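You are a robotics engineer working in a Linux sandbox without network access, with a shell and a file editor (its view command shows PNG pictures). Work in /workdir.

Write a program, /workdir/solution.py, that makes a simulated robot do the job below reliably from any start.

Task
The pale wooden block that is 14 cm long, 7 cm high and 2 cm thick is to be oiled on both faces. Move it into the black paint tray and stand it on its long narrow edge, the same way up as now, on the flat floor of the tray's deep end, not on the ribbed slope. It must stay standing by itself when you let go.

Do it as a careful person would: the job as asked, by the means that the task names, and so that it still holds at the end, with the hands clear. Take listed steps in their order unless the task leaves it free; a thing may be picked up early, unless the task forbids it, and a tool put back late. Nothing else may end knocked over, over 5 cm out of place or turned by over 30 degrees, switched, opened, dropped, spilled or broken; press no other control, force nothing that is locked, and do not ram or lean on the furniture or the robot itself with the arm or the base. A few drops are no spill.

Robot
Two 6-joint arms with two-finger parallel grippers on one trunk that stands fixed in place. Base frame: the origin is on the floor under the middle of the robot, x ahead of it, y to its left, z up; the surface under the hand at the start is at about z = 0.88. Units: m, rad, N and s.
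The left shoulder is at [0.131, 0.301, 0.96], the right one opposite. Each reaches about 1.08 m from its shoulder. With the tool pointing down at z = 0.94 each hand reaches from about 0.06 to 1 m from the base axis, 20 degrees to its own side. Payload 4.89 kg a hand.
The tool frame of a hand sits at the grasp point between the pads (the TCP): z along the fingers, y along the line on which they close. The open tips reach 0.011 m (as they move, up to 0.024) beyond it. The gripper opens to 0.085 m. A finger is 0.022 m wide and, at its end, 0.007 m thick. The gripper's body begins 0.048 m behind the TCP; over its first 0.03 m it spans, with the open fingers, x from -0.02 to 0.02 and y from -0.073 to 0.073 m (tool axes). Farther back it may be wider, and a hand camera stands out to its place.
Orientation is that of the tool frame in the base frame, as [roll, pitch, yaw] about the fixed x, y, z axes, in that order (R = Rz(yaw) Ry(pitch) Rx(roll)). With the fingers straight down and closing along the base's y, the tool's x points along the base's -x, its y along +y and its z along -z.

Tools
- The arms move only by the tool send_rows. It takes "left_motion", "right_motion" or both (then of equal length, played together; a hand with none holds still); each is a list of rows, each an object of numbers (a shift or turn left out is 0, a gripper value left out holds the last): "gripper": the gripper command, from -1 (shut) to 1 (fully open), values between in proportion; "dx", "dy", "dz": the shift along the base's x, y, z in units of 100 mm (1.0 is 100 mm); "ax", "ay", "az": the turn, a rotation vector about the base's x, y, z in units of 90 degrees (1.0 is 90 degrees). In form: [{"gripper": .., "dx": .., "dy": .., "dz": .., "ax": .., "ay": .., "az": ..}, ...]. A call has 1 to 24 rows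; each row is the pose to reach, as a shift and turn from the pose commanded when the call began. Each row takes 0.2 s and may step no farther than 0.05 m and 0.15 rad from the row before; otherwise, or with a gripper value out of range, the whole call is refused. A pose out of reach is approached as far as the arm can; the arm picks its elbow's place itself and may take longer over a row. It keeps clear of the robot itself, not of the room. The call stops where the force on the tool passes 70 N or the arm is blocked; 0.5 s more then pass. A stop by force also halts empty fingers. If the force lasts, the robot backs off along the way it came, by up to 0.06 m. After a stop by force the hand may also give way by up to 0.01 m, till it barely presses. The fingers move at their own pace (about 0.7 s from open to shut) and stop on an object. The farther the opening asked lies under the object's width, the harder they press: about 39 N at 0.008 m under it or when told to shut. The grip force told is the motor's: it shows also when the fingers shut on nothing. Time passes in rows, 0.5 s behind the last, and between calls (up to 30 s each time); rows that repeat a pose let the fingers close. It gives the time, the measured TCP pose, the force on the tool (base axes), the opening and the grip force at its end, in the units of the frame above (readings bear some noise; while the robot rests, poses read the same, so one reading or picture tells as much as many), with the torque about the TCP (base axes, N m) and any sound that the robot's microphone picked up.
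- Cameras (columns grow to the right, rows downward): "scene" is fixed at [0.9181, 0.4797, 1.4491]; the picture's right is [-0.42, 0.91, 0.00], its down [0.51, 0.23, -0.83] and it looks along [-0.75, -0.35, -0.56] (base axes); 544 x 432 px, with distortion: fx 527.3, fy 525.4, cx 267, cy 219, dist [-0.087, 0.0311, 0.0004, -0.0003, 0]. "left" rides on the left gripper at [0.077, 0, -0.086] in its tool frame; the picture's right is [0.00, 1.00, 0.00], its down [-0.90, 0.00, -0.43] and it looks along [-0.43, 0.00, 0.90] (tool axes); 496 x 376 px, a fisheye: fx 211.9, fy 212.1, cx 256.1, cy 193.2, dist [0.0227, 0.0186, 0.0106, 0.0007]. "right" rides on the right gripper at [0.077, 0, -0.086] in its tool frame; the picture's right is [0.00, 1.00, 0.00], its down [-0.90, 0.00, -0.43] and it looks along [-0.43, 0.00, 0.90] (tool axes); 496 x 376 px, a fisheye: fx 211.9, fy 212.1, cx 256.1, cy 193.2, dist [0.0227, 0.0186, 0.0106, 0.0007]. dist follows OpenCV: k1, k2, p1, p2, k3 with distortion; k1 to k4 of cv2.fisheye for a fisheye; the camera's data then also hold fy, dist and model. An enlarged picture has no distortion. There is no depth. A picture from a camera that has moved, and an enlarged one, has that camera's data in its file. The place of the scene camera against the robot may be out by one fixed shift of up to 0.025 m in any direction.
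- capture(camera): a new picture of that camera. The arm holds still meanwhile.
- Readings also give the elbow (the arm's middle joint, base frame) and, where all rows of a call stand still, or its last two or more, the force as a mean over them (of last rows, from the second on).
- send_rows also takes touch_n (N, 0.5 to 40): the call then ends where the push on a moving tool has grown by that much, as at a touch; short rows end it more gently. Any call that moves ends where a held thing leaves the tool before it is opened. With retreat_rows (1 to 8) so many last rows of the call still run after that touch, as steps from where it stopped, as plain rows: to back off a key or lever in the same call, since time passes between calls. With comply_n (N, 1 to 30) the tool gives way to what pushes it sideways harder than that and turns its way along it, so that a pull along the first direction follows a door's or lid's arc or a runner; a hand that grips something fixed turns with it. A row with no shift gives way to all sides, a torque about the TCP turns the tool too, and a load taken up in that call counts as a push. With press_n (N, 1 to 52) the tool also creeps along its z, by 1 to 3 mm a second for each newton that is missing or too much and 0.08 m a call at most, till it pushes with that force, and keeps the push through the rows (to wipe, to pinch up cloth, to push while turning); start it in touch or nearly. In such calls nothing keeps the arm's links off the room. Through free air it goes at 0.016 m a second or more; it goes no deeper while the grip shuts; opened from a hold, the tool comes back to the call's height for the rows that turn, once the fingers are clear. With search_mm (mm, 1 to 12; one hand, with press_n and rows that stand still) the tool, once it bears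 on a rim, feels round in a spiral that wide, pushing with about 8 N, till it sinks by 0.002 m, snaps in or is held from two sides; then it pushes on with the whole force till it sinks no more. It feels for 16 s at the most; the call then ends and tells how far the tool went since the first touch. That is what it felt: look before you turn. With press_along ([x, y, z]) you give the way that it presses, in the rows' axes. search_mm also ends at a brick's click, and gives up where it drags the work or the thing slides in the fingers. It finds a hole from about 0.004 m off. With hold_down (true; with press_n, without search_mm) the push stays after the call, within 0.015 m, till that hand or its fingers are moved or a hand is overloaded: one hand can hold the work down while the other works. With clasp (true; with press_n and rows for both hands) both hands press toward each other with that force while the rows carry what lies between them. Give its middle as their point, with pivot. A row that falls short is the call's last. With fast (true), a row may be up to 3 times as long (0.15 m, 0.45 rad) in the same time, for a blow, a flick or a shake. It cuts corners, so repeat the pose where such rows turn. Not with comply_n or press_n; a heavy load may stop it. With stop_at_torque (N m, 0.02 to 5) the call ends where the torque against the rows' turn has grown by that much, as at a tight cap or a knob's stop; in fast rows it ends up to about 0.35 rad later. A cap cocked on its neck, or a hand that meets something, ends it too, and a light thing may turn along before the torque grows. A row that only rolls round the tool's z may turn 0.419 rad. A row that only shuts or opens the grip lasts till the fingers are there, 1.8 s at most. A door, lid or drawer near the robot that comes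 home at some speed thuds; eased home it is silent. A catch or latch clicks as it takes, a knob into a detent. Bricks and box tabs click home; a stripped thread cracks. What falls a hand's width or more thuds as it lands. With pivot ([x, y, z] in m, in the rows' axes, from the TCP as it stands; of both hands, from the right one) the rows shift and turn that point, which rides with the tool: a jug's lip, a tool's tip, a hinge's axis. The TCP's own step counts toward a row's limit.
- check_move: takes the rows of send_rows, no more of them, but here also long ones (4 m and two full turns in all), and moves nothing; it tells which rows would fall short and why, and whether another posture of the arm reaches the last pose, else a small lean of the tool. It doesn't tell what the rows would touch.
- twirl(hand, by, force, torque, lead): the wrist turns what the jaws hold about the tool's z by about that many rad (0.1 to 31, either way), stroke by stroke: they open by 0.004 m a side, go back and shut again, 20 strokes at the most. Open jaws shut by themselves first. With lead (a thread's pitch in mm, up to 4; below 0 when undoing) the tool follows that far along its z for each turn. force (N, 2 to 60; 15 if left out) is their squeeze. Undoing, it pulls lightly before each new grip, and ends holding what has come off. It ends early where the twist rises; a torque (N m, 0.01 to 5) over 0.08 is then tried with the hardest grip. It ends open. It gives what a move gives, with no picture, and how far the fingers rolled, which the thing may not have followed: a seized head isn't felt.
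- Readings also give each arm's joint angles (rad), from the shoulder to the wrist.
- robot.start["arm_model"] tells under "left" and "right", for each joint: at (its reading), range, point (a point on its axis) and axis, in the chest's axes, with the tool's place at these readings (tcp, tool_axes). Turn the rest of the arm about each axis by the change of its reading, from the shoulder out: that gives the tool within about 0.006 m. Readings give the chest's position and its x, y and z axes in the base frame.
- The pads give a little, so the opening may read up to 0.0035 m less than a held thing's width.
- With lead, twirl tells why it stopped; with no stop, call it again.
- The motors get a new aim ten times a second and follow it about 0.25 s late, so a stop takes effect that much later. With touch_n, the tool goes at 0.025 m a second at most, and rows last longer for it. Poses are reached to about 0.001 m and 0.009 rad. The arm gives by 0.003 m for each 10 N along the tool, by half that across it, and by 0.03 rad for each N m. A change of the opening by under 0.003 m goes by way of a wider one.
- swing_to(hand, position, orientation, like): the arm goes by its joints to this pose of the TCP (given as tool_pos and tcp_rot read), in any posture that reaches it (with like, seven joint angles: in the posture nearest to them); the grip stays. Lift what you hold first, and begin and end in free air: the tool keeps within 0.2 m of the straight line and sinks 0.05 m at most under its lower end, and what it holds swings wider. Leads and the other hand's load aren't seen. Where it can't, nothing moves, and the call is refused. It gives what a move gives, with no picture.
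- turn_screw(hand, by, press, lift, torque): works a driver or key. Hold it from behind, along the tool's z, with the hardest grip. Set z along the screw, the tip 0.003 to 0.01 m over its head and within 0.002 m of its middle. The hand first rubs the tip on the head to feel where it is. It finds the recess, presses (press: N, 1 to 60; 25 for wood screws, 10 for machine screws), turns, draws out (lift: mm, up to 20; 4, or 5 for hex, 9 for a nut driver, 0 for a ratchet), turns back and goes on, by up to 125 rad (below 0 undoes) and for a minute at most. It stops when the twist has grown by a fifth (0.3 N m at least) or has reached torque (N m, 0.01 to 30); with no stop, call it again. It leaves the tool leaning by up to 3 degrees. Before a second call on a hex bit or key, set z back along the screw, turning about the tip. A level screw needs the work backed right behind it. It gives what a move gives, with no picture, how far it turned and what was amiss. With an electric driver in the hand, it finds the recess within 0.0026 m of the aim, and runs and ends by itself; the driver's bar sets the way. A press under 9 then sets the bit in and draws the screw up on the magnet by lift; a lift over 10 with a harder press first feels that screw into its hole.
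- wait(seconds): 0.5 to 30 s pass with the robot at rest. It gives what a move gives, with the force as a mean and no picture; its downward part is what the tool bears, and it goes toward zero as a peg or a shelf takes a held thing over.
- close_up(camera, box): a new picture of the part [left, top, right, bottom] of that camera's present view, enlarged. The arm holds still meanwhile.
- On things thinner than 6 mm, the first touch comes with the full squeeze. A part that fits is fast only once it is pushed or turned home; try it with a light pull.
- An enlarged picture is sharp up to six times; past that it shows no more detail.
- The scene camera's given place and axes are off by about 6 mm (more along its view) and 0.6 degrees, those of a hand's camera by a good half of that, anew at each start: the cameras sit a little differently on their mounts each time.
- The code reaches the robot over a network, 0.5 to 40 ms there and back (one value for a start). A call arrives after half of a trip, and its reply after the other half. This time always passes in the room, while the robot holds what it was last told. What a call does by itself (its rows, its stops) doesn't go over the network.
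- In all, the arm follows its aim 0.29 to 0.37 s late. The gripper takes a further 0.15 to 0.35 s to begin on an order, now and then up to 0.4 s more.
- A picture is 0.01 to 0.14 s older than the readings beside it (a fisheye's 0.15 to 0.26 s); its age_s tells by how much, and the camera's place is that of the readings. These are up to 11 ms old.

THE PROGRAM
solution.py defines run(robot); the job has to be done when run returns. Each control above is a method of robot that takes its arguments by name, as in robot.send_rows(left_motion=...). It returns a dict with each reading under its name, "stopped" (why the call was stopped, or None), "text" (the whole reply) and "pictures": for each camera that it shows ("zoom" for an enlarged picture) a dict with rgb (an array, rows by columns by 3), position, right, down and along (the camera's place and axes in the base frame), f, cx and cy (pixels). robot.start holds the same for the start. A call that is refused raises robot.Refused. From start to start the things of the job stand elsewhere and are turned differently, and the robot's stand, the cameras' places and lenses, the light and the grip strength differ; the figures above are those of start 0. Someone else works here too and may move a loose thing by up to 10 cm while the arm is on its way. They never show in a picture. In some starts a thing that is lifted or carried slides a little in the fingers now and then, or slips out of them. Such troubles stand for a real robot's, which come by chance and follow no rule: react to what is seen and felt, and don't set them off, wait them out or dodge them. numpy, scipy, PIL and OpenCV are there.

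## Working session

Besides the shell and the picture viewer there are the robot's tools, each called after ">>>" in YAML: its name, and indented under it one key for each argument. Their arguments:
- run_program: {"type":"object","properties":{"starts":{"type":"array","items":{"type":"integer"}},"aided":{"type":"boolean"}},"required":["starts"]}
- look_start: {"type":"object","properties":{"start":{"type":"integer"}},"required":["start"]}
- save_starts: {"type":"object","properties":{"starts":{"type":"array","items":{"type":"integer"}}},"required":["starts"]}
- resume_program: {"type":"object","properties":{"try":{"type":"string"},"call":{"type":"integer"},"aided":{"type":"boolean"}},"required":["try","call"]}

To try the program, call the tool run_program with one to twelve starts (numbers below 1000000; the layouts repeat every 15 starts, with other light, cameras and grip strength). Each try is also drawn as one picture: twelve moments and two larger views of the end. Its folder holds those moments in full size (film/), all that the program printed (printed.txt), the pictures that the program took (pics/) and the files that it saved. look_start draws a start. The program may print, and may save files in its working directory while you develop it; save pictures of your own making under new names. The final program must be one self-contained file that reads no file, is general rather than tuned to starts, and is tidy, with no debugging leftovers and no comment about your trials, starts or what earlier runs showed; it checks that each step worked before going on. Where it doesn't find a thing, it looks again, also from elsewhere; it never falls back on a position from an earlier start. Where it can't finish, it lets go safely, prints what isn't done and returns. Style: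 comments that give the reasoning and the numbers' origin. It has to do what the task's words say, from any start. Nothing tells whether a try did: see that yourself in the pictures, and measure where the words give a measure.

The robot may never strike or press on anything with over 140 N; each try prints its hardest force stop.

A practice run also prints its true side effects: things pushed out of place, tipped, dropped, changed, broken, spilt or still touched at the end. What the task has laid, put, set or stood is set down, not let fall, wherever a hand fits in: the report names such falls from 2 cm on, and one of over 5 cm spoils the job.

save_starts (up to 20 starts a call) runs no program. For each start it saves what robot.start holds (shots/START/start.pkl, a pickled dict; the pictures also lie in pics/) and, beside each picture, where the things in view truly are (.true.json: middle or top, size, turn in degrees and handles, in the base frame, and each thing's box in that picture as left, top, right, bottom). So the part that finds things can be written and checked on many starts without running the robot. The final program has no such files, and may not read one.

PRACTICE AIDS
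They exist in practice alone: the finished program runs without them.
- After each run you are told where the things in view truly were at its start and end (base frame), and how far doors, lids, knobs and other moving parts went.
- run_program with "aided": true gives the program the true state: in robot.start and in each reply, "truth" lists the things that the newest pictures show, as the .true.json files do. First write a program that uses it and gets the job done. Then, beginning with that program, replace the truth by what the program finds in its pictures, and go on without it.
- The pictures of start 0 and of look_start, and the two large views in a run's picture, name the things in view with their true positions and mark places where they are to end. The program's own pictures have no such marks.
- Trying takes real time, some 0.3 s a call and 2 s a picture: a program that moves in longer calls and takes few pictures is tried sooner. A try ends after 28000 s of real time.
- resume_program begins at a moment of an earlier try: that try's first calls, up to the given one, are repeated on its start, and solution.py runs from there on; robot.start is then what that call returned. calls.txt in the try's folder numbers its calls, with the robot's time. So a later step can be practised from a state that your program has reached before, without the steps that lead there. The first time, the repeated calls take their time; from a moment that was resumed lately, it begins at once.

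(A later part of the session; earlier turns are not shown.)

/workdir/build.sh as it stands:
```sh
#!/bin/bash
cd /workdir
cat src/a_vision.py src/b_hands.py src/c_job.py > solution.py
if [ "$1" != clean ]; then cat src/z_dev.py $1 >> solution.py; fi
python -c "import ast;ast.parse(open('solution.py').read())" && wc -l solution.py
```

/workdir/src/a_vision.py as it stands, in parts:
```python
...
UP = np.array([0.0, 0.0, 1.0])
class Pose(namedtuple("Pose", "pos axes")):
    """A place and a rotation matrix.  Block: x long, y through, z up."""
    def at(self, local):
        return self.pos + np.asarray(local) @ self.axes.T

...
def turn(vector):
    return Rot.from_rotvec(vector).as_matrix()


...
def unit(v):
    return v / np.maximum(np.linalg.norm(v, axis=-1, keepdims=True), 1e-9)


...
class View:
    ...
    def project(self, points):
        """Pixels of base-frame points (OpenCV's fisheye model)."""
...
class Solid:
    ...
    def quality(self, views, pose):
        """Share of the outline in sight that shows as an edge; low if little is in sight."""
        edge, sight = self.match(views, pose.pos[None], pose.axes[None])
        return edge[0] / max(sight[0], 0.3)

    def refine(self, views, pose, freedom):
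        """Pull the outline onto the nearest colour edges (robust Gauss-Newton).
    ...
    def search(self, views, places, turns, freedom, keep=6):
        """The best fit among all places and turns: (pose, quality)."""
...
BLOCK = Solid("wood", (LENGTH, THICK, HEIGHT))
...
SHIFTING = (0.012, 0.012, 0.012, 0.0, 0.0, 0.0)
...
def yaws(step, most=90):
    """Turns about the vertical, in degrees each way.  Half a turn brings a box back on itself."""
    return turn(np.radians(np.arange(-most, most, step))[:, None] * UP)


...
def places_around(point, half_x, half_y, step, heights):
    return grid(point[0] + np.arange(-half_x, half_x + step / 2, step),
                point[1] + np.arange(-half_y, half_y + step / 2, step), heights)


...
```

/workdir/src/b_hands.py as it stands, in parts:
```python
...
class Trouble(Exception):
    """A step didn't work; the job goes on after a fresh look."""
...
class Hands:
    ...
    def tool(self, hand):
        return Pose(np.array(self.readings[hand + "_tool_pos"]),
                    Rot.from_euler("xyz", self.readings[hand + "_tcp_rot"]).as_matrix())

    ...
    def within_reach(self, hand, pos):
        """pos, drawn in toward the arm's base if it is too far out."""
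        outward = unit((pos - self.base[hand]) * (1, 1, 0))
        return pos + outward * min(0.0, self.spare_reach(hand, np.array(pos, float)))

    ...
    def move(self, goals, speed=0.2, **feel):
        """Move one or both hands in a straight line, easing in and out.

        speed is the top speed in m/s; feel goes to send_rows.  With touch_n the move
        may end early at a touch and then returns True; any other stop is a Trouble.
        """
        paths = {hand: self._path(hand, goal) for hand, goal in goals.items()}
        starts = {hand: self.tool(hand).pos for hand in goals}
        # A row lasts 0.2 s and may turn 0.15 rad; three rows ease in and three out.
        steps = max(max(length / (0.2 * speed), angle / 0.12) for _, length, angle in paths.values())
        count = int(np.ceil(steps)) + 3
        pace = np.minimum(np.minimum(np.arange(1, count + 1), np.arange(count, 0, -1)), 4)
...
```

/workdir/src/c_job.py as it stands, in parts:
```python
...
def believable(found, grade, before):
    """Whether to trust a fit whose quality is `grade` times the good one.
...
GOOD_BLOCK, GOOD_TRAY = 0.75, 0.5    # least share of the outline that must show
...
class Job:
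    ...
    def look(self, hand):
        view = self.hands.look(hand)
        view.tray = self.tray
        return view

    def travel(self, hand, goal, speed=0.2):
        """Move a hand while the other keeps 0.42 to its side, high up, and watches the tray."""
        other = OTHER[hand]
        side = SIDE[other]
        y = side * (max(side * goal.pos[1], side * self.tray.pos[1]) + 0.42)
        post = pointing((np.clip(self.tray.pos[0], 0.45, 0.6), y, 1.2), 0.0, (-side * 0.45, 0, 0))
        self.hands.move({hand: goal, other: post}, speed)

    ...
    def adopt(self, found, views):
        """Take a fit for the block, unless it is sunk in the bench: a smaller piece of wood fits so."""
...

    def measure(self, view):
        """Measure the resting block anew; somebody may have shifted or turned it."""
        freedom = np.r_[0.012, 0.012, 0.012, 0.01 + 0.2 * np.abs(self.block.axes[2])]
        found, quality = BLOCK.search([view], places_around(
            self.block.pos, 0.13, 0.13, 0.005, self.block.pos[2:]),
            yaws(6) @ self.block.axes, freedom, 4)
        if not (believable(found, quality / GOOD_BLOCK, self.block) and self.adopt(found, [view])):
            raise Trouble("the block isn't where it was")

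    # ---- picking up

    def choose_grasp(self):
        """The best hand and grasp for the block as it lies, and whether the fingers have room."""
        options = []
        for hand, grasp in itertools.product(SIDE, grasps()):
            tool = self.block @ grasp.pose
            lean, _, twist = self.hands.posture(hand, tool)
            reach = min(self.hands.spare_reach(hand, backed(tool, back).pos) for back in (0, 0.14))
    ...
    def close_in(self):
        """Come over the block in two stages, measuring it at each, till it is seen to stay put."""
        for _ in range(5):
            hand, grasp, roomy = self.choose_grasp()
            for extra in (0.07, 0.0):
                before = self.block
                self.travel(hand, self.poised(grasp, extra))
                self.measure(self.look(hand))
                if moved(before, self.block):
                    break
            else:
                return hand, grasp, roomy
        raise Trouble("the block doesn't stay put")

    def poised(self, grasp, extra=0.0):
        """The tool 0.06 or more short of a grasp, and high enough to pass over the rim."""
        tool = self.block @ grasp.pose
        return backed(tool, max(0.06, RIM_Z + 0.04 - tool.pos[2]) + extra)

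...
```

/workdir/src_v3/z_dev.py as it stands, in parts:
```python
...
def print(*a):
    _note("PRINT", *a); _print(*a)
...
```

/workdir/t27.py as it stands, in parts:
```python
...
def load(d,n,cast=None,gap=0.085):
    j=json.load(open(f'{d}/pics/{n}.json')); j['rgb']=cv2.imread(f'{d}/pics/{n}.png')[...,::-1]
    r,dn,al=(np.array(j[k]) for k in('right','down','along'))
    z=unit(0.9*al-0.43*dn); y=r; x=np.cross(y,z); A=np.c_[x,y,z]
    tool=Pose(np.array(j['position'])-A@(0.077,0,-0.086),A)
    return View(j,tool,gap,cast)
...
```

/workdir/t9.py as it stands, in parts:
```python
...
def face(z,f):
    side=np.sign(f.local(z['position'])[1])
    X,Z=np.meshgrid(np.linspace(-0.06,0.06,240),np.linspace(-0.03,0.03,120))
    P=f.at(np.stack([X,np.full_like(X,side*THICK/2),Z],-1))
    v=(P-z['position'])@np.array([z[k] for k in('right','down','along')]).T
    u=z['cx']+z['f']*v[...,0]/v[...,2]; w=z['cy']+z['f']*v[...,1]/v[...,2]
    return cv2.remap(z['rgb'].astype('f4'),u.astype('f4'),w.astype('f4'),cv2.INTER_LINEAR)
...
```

```bash
cd /workdir && ls runs/023_start233/pics/*.png | xargs -n1 basename | tr '\n' ' '; cat > t40.py <<'EOF'
from t27 import *
d='runs/023_start233'; v0=load(d,'002_left'); print(v0.cast)
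B=Pose(np.array([0.41,0.41,0.915]),turn(np.radians(-82)*UP)); ims=[]
for n in('018_left','020_left','032_left','034_left','046_left','056_left','081_left','095_left'):
    v=load(d,n,v0.cast)
    f,q=BLOCK.search([v],places_around(B.pos,0.13,0.13,0.005,B.pos[2:]),yaws(6)@B.axes,np.r_[0.012,0.012,0.012,0.01,0.01,0.21],4)
    print(n,np.round(v.pos,3),np.round(f.pos,3),round(np.degrees(f.yaw),1),round(q,2), 'true q',round(BLOCK.quality([v],BLOCK.refine([v],B,SHIFTING)),2))
    for s in(-0.05,0,0.05):
        px=v.project(B.at((s,0,0.035))).astype(int); px2=v.project(B.at((s,0.03,0.035))).astype(int)
        print('  ',v.picture['rgb'][px[1],px[0]],v.picture['rgb'][px2[1],px2[0]],round(float(v.wood[px[1],px[0]]),2),round(float(v.wood[px2[1],px2[0]]),2))
    ims.append(np.vstack([v.picture['rgb'][...,::-1],cv2.cvtColor((v.wood*255).astype(np.uint8),8)]))
cv2.imwrite('pics/s233b.png',cv2.resize(np.hstack([ims[0],ims[1],ims[3],ims[7]]),None,fx=0.8,fy=0.8))
EOF
python t40.py
```

```text
000_left.png 000_right.png 000_scene.png 002_left.png 003_right.png 006_right.png 007_left.png 009_left.png 010_right.png 013_left.png 015_left.png 018_left.png 020_left.png 027_left.png 029_left.png 032_left.png 034_left.png 041_left.png 043_left.png 046_left.png 048_left.png 051_left.png 053_left.png 056_left.png 062_left.png 064_left.png 067_left.png 069_left.png 076_left.png 078_left.png 081_left.png 083_left.png 090_left.png 092_left.png 095_left.png 103_left.png 105_left.png 107_left.png 109_left.png 117_left.png 119_left.png 121_left.png 124_left.png 125_right.png 127_left.png 128_right.png 130_left.png 135_left.png 136_right.png [0.05670786 0.05803871]
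018_left [0.424 0.33  1.142] [0.414 0.412 0.906] -81.5 0.68 true q 0.69
   [255 252 229] [252 243 234] 0.04 0.0
   [255 238 206] [206 193 183] 0.47 0.0
   [255 221 180] [225 211 201] 0.97 0.0Traceback (most recent call last):
  File "/workdir/t40.py", line 7, in <module>
    print(n,np.round(v.pos,3),np.round(f.pos,3),round(np.degrees(f.yaw),1),round(q,2), 'true q',round(BLOCK.quality([v],BLOCK.refine([v],B,SHIFTING)),2))
                                       ^^^^^
AttributeError: 'NoneType' object has no attribute 'pos'
```

```bash
cd /workdir && cat > t40.py <<'EOF'
from t27 import *
d='runs/023_start233'; v0=load(d,'002_left'); print(v0.cast)
B=Pose(np.array([0.41,0.41,0.915]),turn(np.radians(-82)*UP)); ims=[]
for n in('013_left','015_left','018_left','020_left','032_left','034_left','046_left','056_left','081_left','083_left','090_left','092_left','095_left'):
    v=load(d,n,v0.cast)
    f,q=BLOCK.search([v],places_around(B.pos,0.13,0.13,0.005,B.pos[2:]),yaws(6)@B.axes,np.r_[0.012,0.012,0.012,0.01,0.01,0.21],4)
    print(n,np.round(v.pos,3),f and (np.round(f.pos,3),round(np.degrees(f.yaw),1)),round(q,2), 'true q',round(BLOCK.quality([v],BLOCK.refine([v],B,SHIFTING)),2))
    for s in(-0.05,0,0.05):
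        px=v.project(B.at((s,0,0.035))).astype(int); px2=v.project(B.at((s,0.03,0.035))).astype(int)
        print('  ',v.picture['rgb'][px[1],px[0]],v.picture['rgb'][px2[1],px2[0]],round(float(v.wood[px[1],px[0]]),2),round(float(v.wood[px2[1],px2[0]]),2))
    ims.append(np.vstack([v.picture['rgb'][...,::-1],cv2.cvtColor((v.wood*255).astype(np.uint8),8)]))
cv2.imwrite('pics/s233b.png',cv2.resize(np.hstack([ims[1],ims[2],ims[3],ims[11]]),None,fx=0.8,fy=0.8))
EOF
python t40.py
```

```text
[0.05670786 0.05803871]
013_left [0.394 0.475 1.246] (array([0.412, 0.404, 0.904]), np.float64(-81.3)) 1.0 true q 1.0
   [255 246 202] [252 237 224] 0.93 0.0
   [253 238 190] [249 232 221] 1.0 0.0
   [255 241 195] [255 254 235] 1.0 0.0
015_left [0.395 0.334 1.247] (array([0.412, 0.406, 0.903]), np.float64(-81.3)) 0.96 true q 0.95
   [255 231 201] [241 231 220] 0.4 0.0
   [245 211 174] [213 200 190] 0.88 0.0
   [243 208 169] [218 207 194] 1.0 0.0
018_left [0.424 0.33  1.142] (array([0.414, 0.412, 0.906]), np.float64(-81.5)) 0.68 true q 0.69
   [255 252 229] [252 243 234] 0.04 0.0
   [255 238 206] [206 193 183] 0.47 0.0
   [255 221 180] [225 211 201] 0.97 0.0
020_left [0.426 0.336 1.072] None 0.0 true q 0.66
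   [254 254 221] [253 254 254] 0.39 0.0
   [255 255 244] [249 235 225] 0.0 0.0
   [205 168 129] [249 234 220] 1.0 0.0
032_left [0.424 0.33  1.143] (array([0.414, 0.412, 0.898]), np.float64(-81.7)) 0.59 true q 0.59
   [255 255 249] [254 255 255] 0.0 0.0
   [255 255 225] [226 213 201] 0.32 0.0
   [255 240 197] [248 232 221] 0.96 0.0
034_left [0.425 0.335 1.071] None 0.0 true q 0.78
   [255 242 210] [255 255 247] 0.44 0.0
   [255 254 232] [239 226 216] 0.01 0.0
   [191 157 120] [235 220 206] 1.0 0.0
046_left [0.424 0.328 1.141] None 0.0 true q 0.57
   [255 255 249] [254 253 253] 0.0 0.0
   [255 255 227] [229 215 204] 0.23 0.0
   [255 241 197] [251 235 223] 0.94 0.0
056_left [0.424 0.337 1.072] None 0.0 true q 0.78
   [254 235 205] [255 248 240] 0.4 0.0
   [255 247 224] [230 217 206] 0.08 0.0
   [187 154 117] [229 216 202] 1.0 0.0
081_left [0.423 0.329 1.143] (array([0.414, 0.411, 0.907]), np.float64(-81.5)) 0.68 true q 0.68
   [254 251 228] [251 243 234] 0.05 0.0
   [255 240 208] [210 198 188] 0.45 0.0
   [255 221 181] [225 211 200] 0.96 0.0
083_left [0.426 0.335 1.071] None 0.0 true q 0.72
   [255 250 216] [254 254 253] 0.47 0.0
   [254 254 238] [249 235 225] 0.0 0.0
   [200 165 126] [243 229 215] 1.0 0.0
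090_left [0.427 0.336 1.009] (array([0.418, 0.412, 0.911]), np.float64(-80.8)) 0.91 true q 0.91
   [37 35 33] [53 51 48] 0.0 0.0
   [91 68 49] [60 55 50] 0.24 0.0
   [182 150 117] [255 243 230] 1.0 0.0
092_left [0.426 0.335 1.099] (array([0.417, 0.413, 0.966]), np.float64(-81.2)) 0.81 true q 0.81
   [207 190 183] [131 129 125] 0.0 0.0
   [161 129  98] [229 216 206] 1.0 0.0
   [184 152 115] [248 236 225] 1.0 0.0
095_left [0.426 0.335 1.138] (array([0.417, 0.414, 1.004]), np.float64(-81.3)) 0.77 true q 0.56
   [128 103  79] [115 111 106] 0.98 0.0
   [167 135 102] [219 207 196] 1.0 0.0
   [177 145 110] [244 231 220] 1.0 0.0
```

View /workdir/pics/s233b.png

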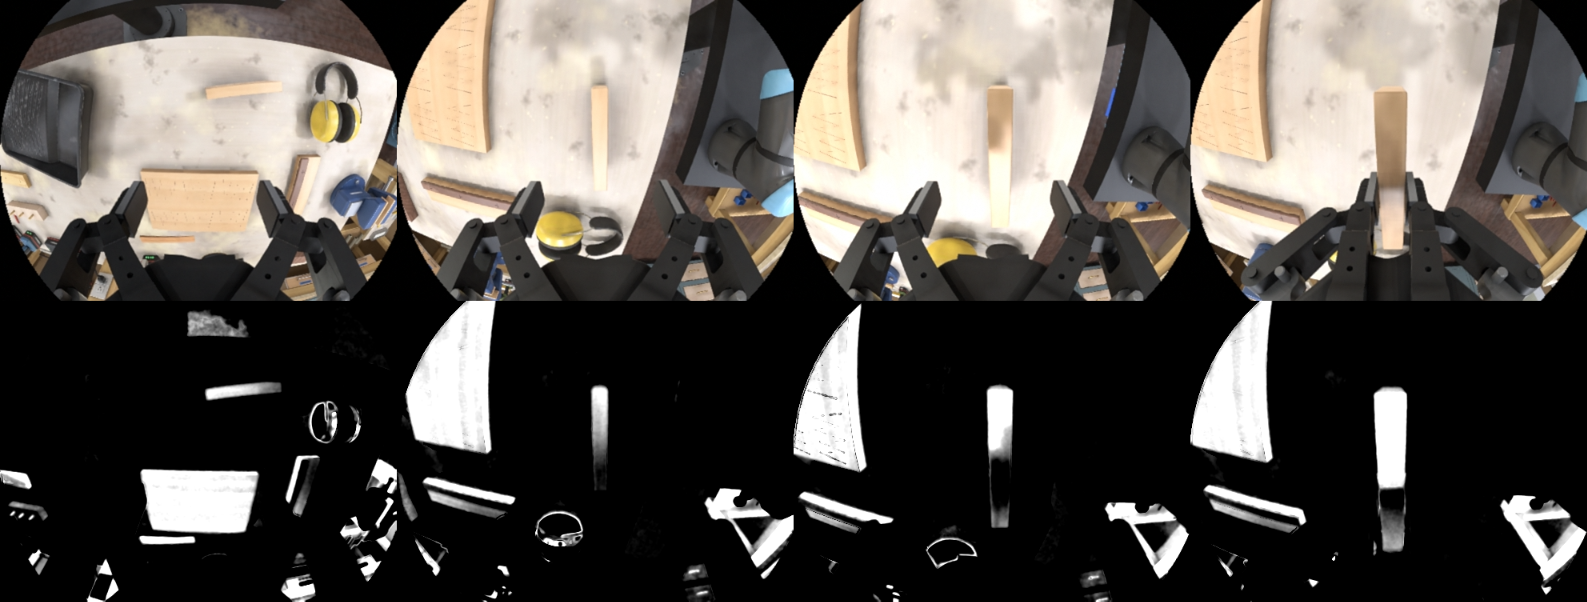

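```bash
cd /workdir && python - <<'EOF'
p='src/c_job.py'; s=open(p).read()
old=s[s.index("    def measure(self, view):"):s.index("    # ---- picking up")]
new='''    def measure(self, hand, tool):
        """Measure the resting block anew from this pose; somebody may have shifted or turned it.

        Glare can burn out its top.  A second look, higher and 0.07 to the side, takes in a face.
        """
        freedom = np.r_[0.012, 0.012, 0.012, 0.01 + 0.2 * np.abs(self.block.axes[2])]
        places = places_around(self.block.pos, 0.13, 0.13, 0.005, self.block.pos[2:])
        across = unit(tool.axes[:, 1] * (1, 1, 0))
        aside = np.copysign(0.07, across @ (self.hands.base[hand] - tool.pos)) * across
        for pos in (tool.pos, self.hands.within_reach(hand, tool.pos + aside + 0.04 * UP)):
            self.travel(hand, Pose(pos, tool.axes))
            view = self.look(hand)
            found, quality = BLOCK.search([view], places, yaws(6) @ self.block.axes, freedom, 4)
            if believable(found, quality / GOOD_BLOCK, self.block) and self.adopt(found, [view]):
                return
        raise Trouble("the block isn't where it was")

'''
s=s.replace(old,new)
old2='''                self.travel(hand, self.poised(grasp, extra))
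                self.measure(self.look(hand))
'''
assert old2 in s
s=s.replace(old2,'''                self.measure(hand, self.poised(grasp, extra))
''')
open(p,'w').write(s)
EOF
grep -n "measure" src/*.py dev_*.py; ./build.sh clean; sed -n 1,80p src/z_dev.py; cat dev_move.py dev_topple2.py
```

```text
src/a_vision.py:19:# fingers read the "2 cm" as 0.019); the tray was measured, its floor by touch.
src/c_job.py:256:    def measure(self, hand, tool):
src/c_job.py:302:                self.measure(hand, self.poised(grasp, extra))
dev_move.py:9:_n = {"measure": 0, "tray": 0, "close": 0, "place": 0}
dev_move.py:20:    if _when_b == 1 and extra == 0 and _n["measure"] == 0:
dev_move.py:21:        _n["measure"] = 1; self.block = _jolt(self.block, "block between stages")
1129 solution.py


# ---- development wrapper
import pickle as _pickle, sys as _sys, traceback as _tb, time as _time
_run = run
_LOG = []
_OUT = []
_TRUTH = {}
def _note(*a):
    _OUT.append(" ".join(str(x) for x in a))
def _rec(tag, rep):
    t = rep.get("truth")
    if t:
        for x in (t["things"] if isinstance(t, dict) else t):
            _TRUTH[x["name"] + ("top" if "top" in x else "")] = x
    _LOG.append((tag, dict(rep)))
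def _tr():
    return " ".join(f"{k[:5]}:{_TRUTH[k]['centre']},{_TRUTH[k]['yaw']},t{_TRUTH[k].get('tilt')}" for k in ("maple offcut", "paint tray") if k in _TRUTH)
class _Spy:
    def __init__(s, r):
        s._r = r; s.start = r.start; s.Refused = r.Refused; _rec("start", r.start); s.n = 0
    def __getattr__(s, name):
        def f(**kw):
            rep = getattr(s._r, name)(**kw); s.n += 1
            tag = "/".join(fr.name for fr in _tb.extract_stack() if fr.name not in ("f", "run", "_run", "attempt", "<module>", "_send", "<listcomp>", "w") and fr.filename == _tb.extract_stack()[-1].filename)
            _rec(tag, rep)
            if name == "capture":
                _note(s.n, "  cap", kw["camera"], _tr())
            else:
                hs = [h for h in SIDE if h + "_motion" in kw] or list(SIDE)
                extra = [l[:110] for l in rep["text"].split("\n") if not l.startswith(("left", "right", "chest", "t:"))]
                _note(s.n, rep.get("t"), tag, *[f"{h[0]}{rep[h + '_tool_pos']} F{rep[h + '_wrist_force']} g{rep[h + '_finger_gap']}" for h in hs if h + "_tool_pos" in rep], *extra)
            return rep
        return f
def _fmt(p):
    return None if p is None else f"{np.round(p.pos, 4).tolist()} yaw {np.degrees(p.yaw):.1f} up {np.round(p.axes[:, 2], 2).tolist()}"
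_search = Solid.search
def w(self, *a, **k):
    t = _time.process_time(); r = _search(self, *a, **k)
    _note("      search", self.colour, _fmt(r[0]), "q", round(float(r[1]), 2), f"{_time.process_time() - t:.1f}s")
    return r
Solid.search = w
_th = Job.track_held
def w(self, *a, **k):
    r = _th(self, *a, **k)
    _note("      held", np.round(self.held.pos, 4).tolist(), "up", np.round(self.held.axes[:, 2], 3).tolist(), "block", _fmt(self.block))
    return r
Job.track_held = w
_cg = Job.choose_grasp
def w(self):
    h, g, roomy = _cg(self)
    _note("      grasp", h, np.round(g.pose.pos, 3).tolist(), "gap", g.gap, "w", g.width, "room", round(float(clearance(self.tray, self.block @ g.pose, g.gap)), 4), "block", _fmt(self.block), "local", np.round(self.tray.local(self.block.pos), 3).tolist())
    return h, g, roomy
Job.choose_grasp = w
_rb = ribbing
def ribbing(*a):
    r = _rb(*a); _note("      ribbing", round(float(r), 2)); return r
_print = print
def print(*a):
    _note("PRINT", *a); _print(*a)
def run(robot):
    try:
        _run(_Spy(robot))
        _print("TRUTH", _tr())
    finally:
        _pickle.dump(_LOG, open("log.pkl", "wb")); open("out.txt", "w").write("\n".join(_OUT) + "\n")

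# ---- development only: stand in for a moved thing by spoiling the estimate
_rng = np.random.default_rng()
def _jolt(pose, tag, deg=30):
    a = _rng.uniform(0, 2 * np.pi); d = _rng.uniform(0.04, 0.10); r = np.radians(_rng.uniform(-deg, deg))
    _note("INJECT", tag, round(d, 3), "dir", round(np.degrees(a)), "turn", round(np.degrees(r)))
    return Pose(pose.pos + d * np.array([np.cos(a), np.sin(a), 0]), turn(r * UP) @ pose.axes)
_when_b = _rng.integers(0, 3); _when_t = _rng.integers(0, 3)
_n = {"measure": 0, "tray": 0, "close": 0, "place": 0}
_ci = Job.close_in
def w(self):
    if _when_b == 0 and _n["close"] == 0: self.block = _jolt(self.block, "block before close_in")
    r = _ci(self)
    if _when_b == 2 and _n["close"] == 0: self.block = _jolt(self.block, "block after last look")
    _n["close"] += 1
    return r
Job.close_in = w
_ps = Job.poised
def w(self, grasp, extra=0.0):
    if _when_b == 1 and extra == 0 and _n["measure"] == 0:
        _n["measure"] = 1; self.block = _jolt(self.block, "block between stages")
    return _ps(self, grasp, extra)
Job.poised = w
_pl = Job.place
def w(self):
    if _when_t == 0 and _n["place"] == 0:
        _n["place"] = 1; self.tray = _jolt(self.tray, "tray before carry", 15)
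    _n["tray"] = 1
    return _pl(self)
Job.place = w
_tt = Job.track_tray
def w(self, views):
    r = _tt(self, views)
    if _when_t == 1 and _n["tray"] == 1 and _n["place"] == 0 and self.holder:
        _n["place"] = 1; old = self.tray; self.tray = _jolt(self.tray, "tray after first look", 15)
    return r
Job.track_tray = w

# ---- development only: lay the block over once, and spoil the guess of its top
_rng = np.random.default_rng()
_left = [1]
_flip = [1]
_pl = Job.place
def w(self):
    if _left[0]:
        _left[0] = 0; hands, hand = self.hands, self.holder
        self.lift(BENCH_Z + 0.03)
        way = _rng.choice((-1, 1))
        tipped = Pose(self.block.pos, turn(0.6 * way * self.block.axes[:, 0]) @ self.block.axes)
        hands.move({hand: tipped @ self.held.inverse()})
        _note("INJECT topple", way)
        hands.grip(hand, 0.06)
        hands.move({hand: backed(hands.tool(hand), 0.12)})
        self.holder = None; self.block = tipped
        raise Trouble("laid over on purpose")
    return _pl(self)
Job.place = w
_sw = Job.same_way_up
def w(self, found):
    r = _sw(self, found)
    if not _left[0] and _flip[0] and abs(r.axes[2, 2]) < 0.5:
        _flip[0] = 0
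        _note("      FLIPPED guess"); _print("FLIPPED guess")
        return r @ UPSIDE_DOWN
    return r
Job.same_way_up = w
_gr = grain
def grain(view, block):
    r = _gr(view, block); _note("      grain", r); return r
_q = Solid.quality
def w(self, views, pose):
    r = _q(self, views, pose)
    if _tb.extract_stack()[-2].name == "track_held": _note("        tq", round(float(r), 2))
    return r
Solid.quality = w
```

>>> run_program:
  starts: [233,203,248,263,278]

```text
start 233: the program ran to its end; ended at 91 s after 65 calls; force stops 0; side effects: none; picture: runs/024_start233/film.png
truly, at the start (base frame, m): maple offcut middle [0.41, 0.41, 0.915], turned -82.0 degrees; paint tray top [0.49, -0.012, 0.884], turned -111.0 degrees; ear defenders middle [0.42, 0.65, 0.921], turned 90.0 degrees; paint tray middle [0.453, -0.111, 0.912], turned -111.0 degrees; panel with scribe moulding middle [0.72, 0.62, 0.893], turned -179.0 degrees; bench vise jaw middle [0.72, 0.907, 0.963], slid to 0.0 (shut 0.0, open 0.032); maple end panel middle [0.72, 0.32, 0.889], turned 88.0 degrees
truly, at the end (base frame, m): maple offcut middle [0.488, -0.016, 0.919], turned 160.0 degrees; paint tray top [0.49, -0.012, 0.884], turned -111.0 degrees; paint tray middle [0.453, -0.111, 0.912], turned -111.0 degrees; hanging cleat middle [0.66, -0.5, 0.889], turned 87.0 degrees; drawer bottom screw 4 middle [0.61, -0.797, 0.975], slid to 0.0 (shut -0.001, open 0.019); spring clamp middle [0.431, -0.82, 0.892], turned 160.0 degrees; maple end panel middle [0.72, 0.32, 0.889], turned 88.0 degrees
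truly, parts that move: bench vise jaw slides from 0 (shut) to 32 (open) mm: 0 at the start, 0 to 0 on the way, 0 at the end; drawer bottom screw 4 slides from -1 (shut) to 19 (open) mm: 0 at the start, 0 to 0 on the way, 0 at the end
Setback: the block slipped out of the fingers.
Done: the block stands on the floor of the tray's deep end.

start 203: the program ran to its end; ended at 78 s after 58 calls; force stops 0; side effects: none; picture: runs/024_start203/film.png
truly, at the start (base frame, m): maple offcut middle [0.41, 0.41, 0.915], turned -82.0 degrees; paint tray top [0.49, -0.012, 0.884], turned -111.0 degrees; paint tray middle [0.453, -0.111, 0.912], turned -111.0 degrees; ear defenders middle [0.42, 0.65, 0.921], turned 90.0 degrees; maple end panel middle [0.72, 0.32, 0.889], turned 88.0 degrees; corner glue block middle [0.9, -0.083, 0.895], turned 95.0 degrees; panel with scribe moulding middle [0.72, 0.62, 0.893], turned -179.0 degrees; brad nailer safety tip middle [0.968, 0.102, 1.084], slid to -0.0 (shut 0.0, open 0.006); cedar shim middle [0.9, 0.2, 0.884], turned 94.0 degrees
truly, at the end (base frame, m): maple offcut middle [0.488, -0.016, 0.919], turned 159.0 degrees; paint tray top [0.49, -0.012, 0.884], turned -111.0 degrees; paint tray middle [0.453, -0.111, 0.912], turned -111.0 degrees; hanging cleat middle [0.66, -0.5, 0.889], turned 87.0 degrees; drawer bottom screw 4 middle [0.61, -0.797, 0.975], slid to 0.0 (shut -0.001, open 0.019); spring clamp middle [0.431, -0.82, 0.892], turned 160.0 degrees; maple end panel middle [0.72, 0.32, 0.889], turned 88.0 degrees
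truly, parts that move: brad nailer safety tip slides from 0 (shut) to 6 (open) mm: -0 at the start, -0 to -0 on the way, -0 at the end; drawer bottom screw 4 slides from -1 (shut) to 19 (open) mm: 0 at the start, 0 to 0 on the way, 0 at the end
Setback: the block slipped out of the fingers.
Done: the block stands on the floor of the tray's deep end.

start 248: the program ran to its end; ended at 173 s after 118 calls; force stops 0; side effects: none; picture: runs/024_start248/film.png
truly, at the start (base frame, m): maple offcut middle [0.41, 0.41, 0.915], turned -82.0 degrees; paint tray top [0.49, -0.012, 0.884], turned -111.0 degrees; paint tray middle [0.453, -0.111, 0.912], turned -111.0 degrees; ear defenders middle [0.42, 0.65, 0.921], turned 90.0 degrees; panel with scribe moulding middle [0.72, 0.62, 0.893], turned -179.0 degrees; maple end panel middle [0.72, 0.32, 0.889], turned 88.0 degrees
truly, at the end (base frame, m): maple offcut middle [0.489, -0.016, 0.919], turned 160.0 degrees; paint tray top [0.49, -0.012, 0.884], turned -111.0 degrees; paint tray middle [0.453, -0.111, 0.912], turned -111.0 degrees; hanging cleat middle [0.66, -0.5, 0.889], turned 87.0 degrees; drawer bottom screw 4 middle [0.61, -0.797, 0.975], slid to 0.0 (shut -0.001, open 0.019); spring clamp middle [0.431, -0.82, 0.892], turned 160.0 degrees; maple end panel middle [0.72, 0.32, 0.889], turned 88.0 degrees; corner glue block middle [0.9, -0.083, 0.895], turned 95.0 degrees
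truly, parts that move: drawer bottom screw 4 slides from -1 (shut) to 19 (open) mm: 0 at the start, 0 to 0 on the way, 0 at the end
Setback: the block slipped out of the fingers.
Setback: the block slipped out of the fingers.
Setback: the block slipped out of the fingers.
Setback: the block slipped out of the fingers.
Done: the block stands on the floor of the tray's deep end.

start 263: the program ran to its end; ended at 52 s after 39 calls; force stops 0; side effects: none; picture: runs/024_start263/film.png
truly, at the start (base frame, m): maple offcut middle [0.41, 0.41, 0.915], turned -82.0 degrees; paint tray top [0.49, -0.012, 0.884], turned -111.0 degrees; paint tray middle [0.453, -0.111, 0.912], turned -111.0 degrees; ear defenders middle [0.42, 0.65, 0.921], turned 90.0 degrees; panel with scribe moulding middle [0.72, 0.62, 0.893], turned -179.0 degrees; maple end panel middle [0.72, 0.32, 0.889], turned 88.0 degrees
truly, at the end (base frame, m): maple offcut middle [0.488, -0.017, 0.919], turned 159.0 degrees; paint tray top [0.49, -0.012, 0.884], turned -111.0 degrees; paint tray middle [0.453, -0.111, 0.912], turned -111.0 degrees; hanging cleat middle [0.66, -0.5, 0.889], turned 87.0 degrees; drawer bottom screw 4 middle [0.61, -0.797, 0.975], slid to 0.0 (shut -0.001, open 0.019); spring clamp middle [0.431, -0.82, 0.892], turned 160.0 degrees; maple end panel middle [0.72, 0.32, 0.889], turned 88.0 degrees; corner glue block middle [0.9, -0.083, 0.895], turned 95.0 degrees
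truly, parts that move: drawer bottom screw 4 slides from -1 (shut) to 19 (open) mm: 0 at the start, 0 to 0 on the way, 0 at the end
Done: the block stands on the floor of the tray's deep end.

start 278: the program ran to its end; ended at 82 s after 59 calls; force stops 0; side effects: none; picture: runs/024_start278/film.png
truly, at the start (base frame, m): maple offcut middle [0.41, 0.41, 0.915], turned -82.0 degrees; paint tray top [0.49, -0.012, 0.884], turned -111.0 degrees; paint tray middle [0.453, -0.111, 0.912], turned -111.0 degrees; ear defenders middle [0.42, 0.65, 0.921], turned 90.0 degrees; maple end panel middle [0.72, 0.32, 0.889], turned 88.0 degrees; panel with scribe moulding middle [0.72, 0.62, 0.893], turned -179.0 degrees
truly, at the end (base frame, m): maple offcut middle [0.487, -0.016, 0.919], turned 159.0 degrees; paint tray top [0.49, -0.012, 0.884], turned -111.0 degrees; paint tray middle [0.453, -0.111, 0.912], turned -111.0 degrees; hanging cleat middle [0.66, -0.5, 0.889], turned 87.0 degrees; drawer bottom screw 4 middle [0.61, -0.797, 0.975], slid to 0.0 (shut -0.001, open 0.019); spring clamp middle [0.431, -0.82, 0.892], turned 160.0 degrees; maple end panel middle [0.72, 0.32, 0.889], turned 88.0 degrees; corner glue block middle [0.9, -0.083, 0.895], turned 95.0 degrees
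truly, parts that move: drawer bottom screw 4 slides from -1 (shut) to 19 (open) mm: 0 at the start, 0 to 0 on the way, 0 at the end
Setback: the block slipped out of the fingers.
Done: the block stands on the floor of the tray's deep end.
```

View /workdir/runs/024_start248/film.png

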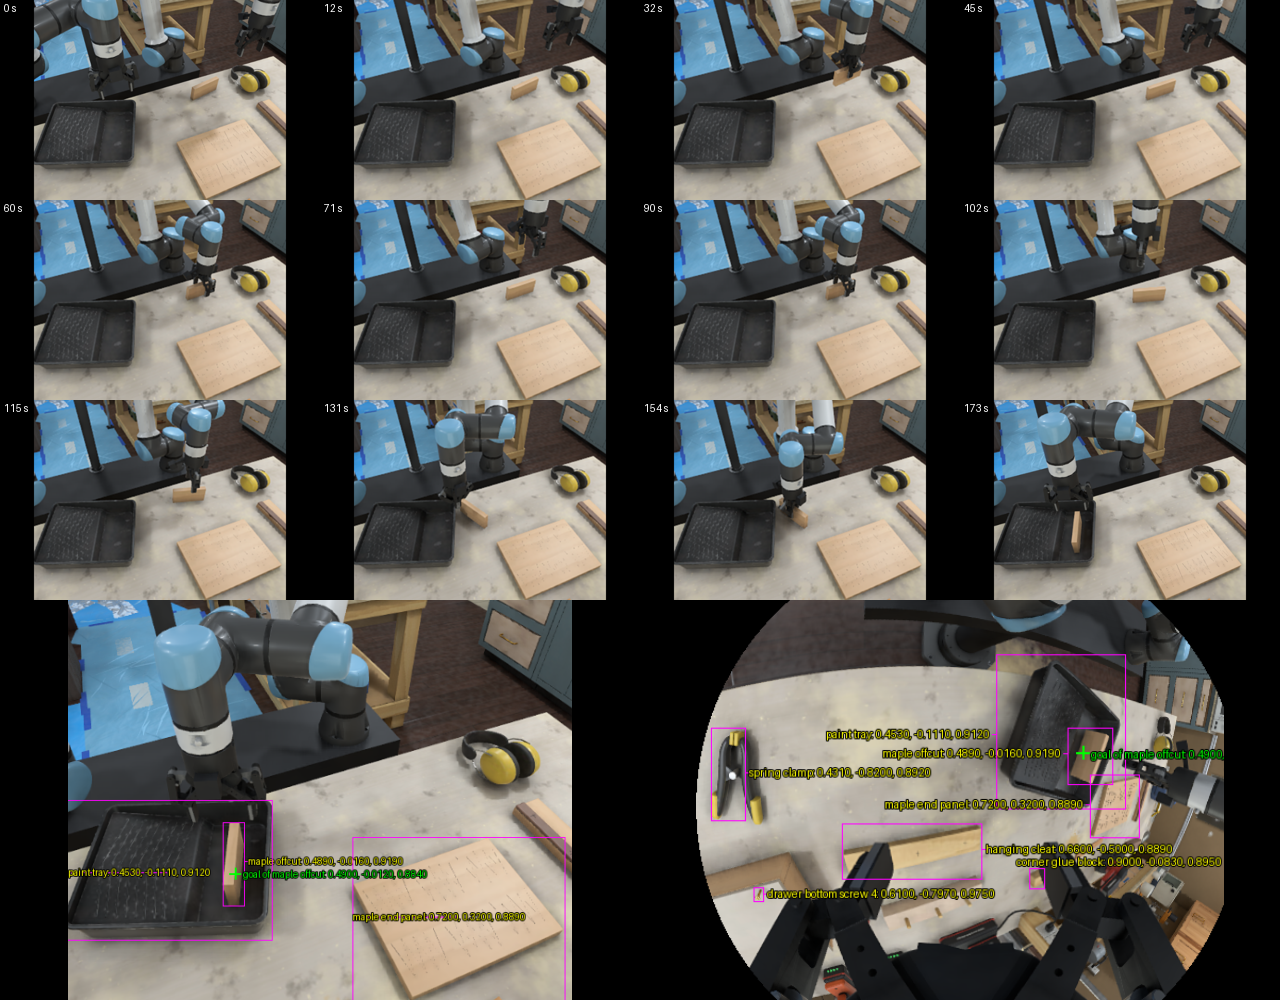

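```bash
cd /workdir && cat runs/024_start248/printed.txt; cat runs/024_start248/calls.txt | tr '\n' ';' | sed 's/send_rows/S/g; s/capture/C/g'; echo; ls runs/024_start248/pics/*.png | xargs -n1 basename | tr '\n' ' '
```

```text
Setback: the block slipped out of the fingers.
Setback: the block slipped out of the fingers.
Setback: the block slipped out of the fingers.
Setback: the block slipped out of the fingers.
Done: the block stands on the floor of the tray's deep end.
1 2.5 s S;2 2.5 s C;3 2.5 s C;4 5.3 s S;5 5.3 s C;6 5.4 s C;7 7.8 s S;8 7.8 s C;9 7.8 s C;10 12.3 s S;11 12.3 s C;12 14.4 s S;13 14.4 s C;14 19.0 s S;15 19.0 s C;16 20.8 s S;17 20.8 s C;18 21.8 s S;19 23.3 s S;20 27.1 s S;21 28.8 s S;22 29.7 s S;23 29.7 s C;24 32.3 s S;25 32.3 s C;26 33.8 s S;27 33.8 s C;28 36.0 s S;29 37.3 s S;30 39.8 s S;31 41.7 s S;32 45.4 s S;33 45.4 s C;34 47.5 s S;35 47.5 s C;36 51.9 s S;37 51.9 s C;38 53.7 s S;39 53.7 s C;40 54.7 s S;41 56.2 s S;42 60.1 s S;43 62.0 s S;44 62.9 s S;45 62.9 s C;46 65.5 s S;47 66.8 s S;48 69.5 s S;49 71.1 s S;50 75.2 s S;51 75.2 s C;52 77.4 s S;53 77.4 s C;54 81.8 s S;55 81.8 s C;56 83.6 s S;57 83.6 s C;58 84.6 s S;59 86.1 s S;60 90.0 s S;61 91.7 s S;62 92.6 s S;63 92.6 s C;64 95.1 s S;65 95.1 s C;66 98.1 s S;67 99.3 s S;68 102.0 s S;69 103.7 s S;70 106.8 s S;71 106.8 s C;72 109.0 s S;73 109.0 s C;74 112.7 s S;75 112.7 s C;76 114.5 s S;77 114.5 s C;78 115.5 s S;79 117.0 s S;80 120.8 s S;81 122.7 s S;82 123.6 s S;83 123.6 s C;84 126.2 s S;85 126.2 s C;86 130.6 s S;87 132.1 s S;88 134.8 s S;89 136.7 s S;90 138.7 s S;91 138.8 s C;92 140.9 s S;93 140.9 s C;94 143.4 s S;95 143.4 s C;96 145.3 s S;97 145.3 s C;98 146.3 s S;99 147.8 s S;100 151.7 s S;101 153.6 s S;102 154.5 s S;103 154.5 s C;104 157.0 s S;105 157.0 s C;106 160.6 s S;107 160.6 s C;108 160.6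 s C;109 164.8 s S;110 164.8 s C;111 164.9 s C;112 167.4 s S;113 167.4 s C;114 168.7 s S;115 171.2 s S;116 172.9 s S;117 172.9 s C;118 173.0 s C;
000_left.png 000_right.png 000_scene.png 002_left.png 003_right.png 006_right.png 007_left.png 009_left.png 010_right.png 013_left.png 015_left.png 018_left.png 020_left.png 027_left.png 030_left.png 032_left.png 040_left.png 042_left.png 045_left.png 047_left.png 054_left.png 062_left.png 065_left.png 067_left.png 070_left.png 077_left.png 080_left.png 087_left.png 090_left.png 092_left.png 094_left.png 102_left.png 104_left.png 112_left.png 114_left.png 116_left.png 118_left.png 126_left.png 128_left.png 130_left.png 131_right.png 134_left.png 135_right.png 137_left.png 141_left.png 142_right.png 
```

```bash
cd /workdir && cat dev_inject.py | head -50; cat > dev_aside_part.py <<'EOF'

# ---- development only: every first look of a measurement is thrown away
_ms = Job.measure
_first = [0]
def w(self, hand, tool):
    _first[0] = 1
    return _ms(self, hand, tool)
Job.measure = w
_bl = believable
def believable(found, grade, before):
    if _first[0] and _tb.extract_stack()[-2].name == "measure":
        _first[0] = 0
        return False
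    return _bl(found, grade, before)
EOF
cat dev_topple2.py dev_aside_part.py > dev_aside.py; ./build.sh dev_aside.py
```

```text
# ---- development only: let the block go on the way over the tray
import os as _os
_rng = np.random.default_rng(int(_os.environ.get("SEED", 0)) or None)
_DROPS = [1]
_JOB = []
_init = Job.__init__
def w(self, *a):
    _init(self, *a); _JOB.append(self)
Job.__init__ = w
_send0 = Hands._send
_at = [None]
def _send(self, call):
    job = _JOB[-1]; h = job.holder
    if _DROPS[0] and h and len(call) == 2 and "touch_n" not in call and job.goal(h) is not None:
        tool = self.tool(h); goal = job.goal(h).pos
        rows = call[h + "_motion"]
        P = np.array([tool.pos + 0.1 * np.array([r["dx"], r["dy"], r["dz"]]) for r in rows])
        left = np.linalg.norm((P - goal)[:, :2], axis=1)
        if _at[0] is None:
            line = goal + unit((tool.pos - goal) * (1, 1, 0)) * np.arange(0, 0.5, 0.005)[:, None]
            loc = np.abs(job.tray.local(line))
            entry = 0.005 * np.sum((loc[:, 0] < 0.17 + 0.04) & (loc[:, 1] < 0.14 + 0.04))
            _at[0] = _rng.uniform(0.02, entry)
        hit = np.nonzero(left < _at[0])[0]
        if len(hit):
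            k = hit[0]; _DROPS[0] -= 1; _at[0] = None
            _note("INJECT at", np.round(P[k], 3), "tray-local", np.round(job.tray.local(P[k]), 3))
            for key in call:
                call[key] = (call[key] + [dict(call[key][-1]) for _ in range(4)])[:min(k + 5, 24)]
            call[h + "_motion"][k]["gripper"] = -0.35
            _send0(self, call); _send0(self, {h + "_motion": [{"gripper": -1.0}]})
            return "the held thing left the tool"
    return _send0(self, call)
Hands._send = _send
1247 solution.py
```

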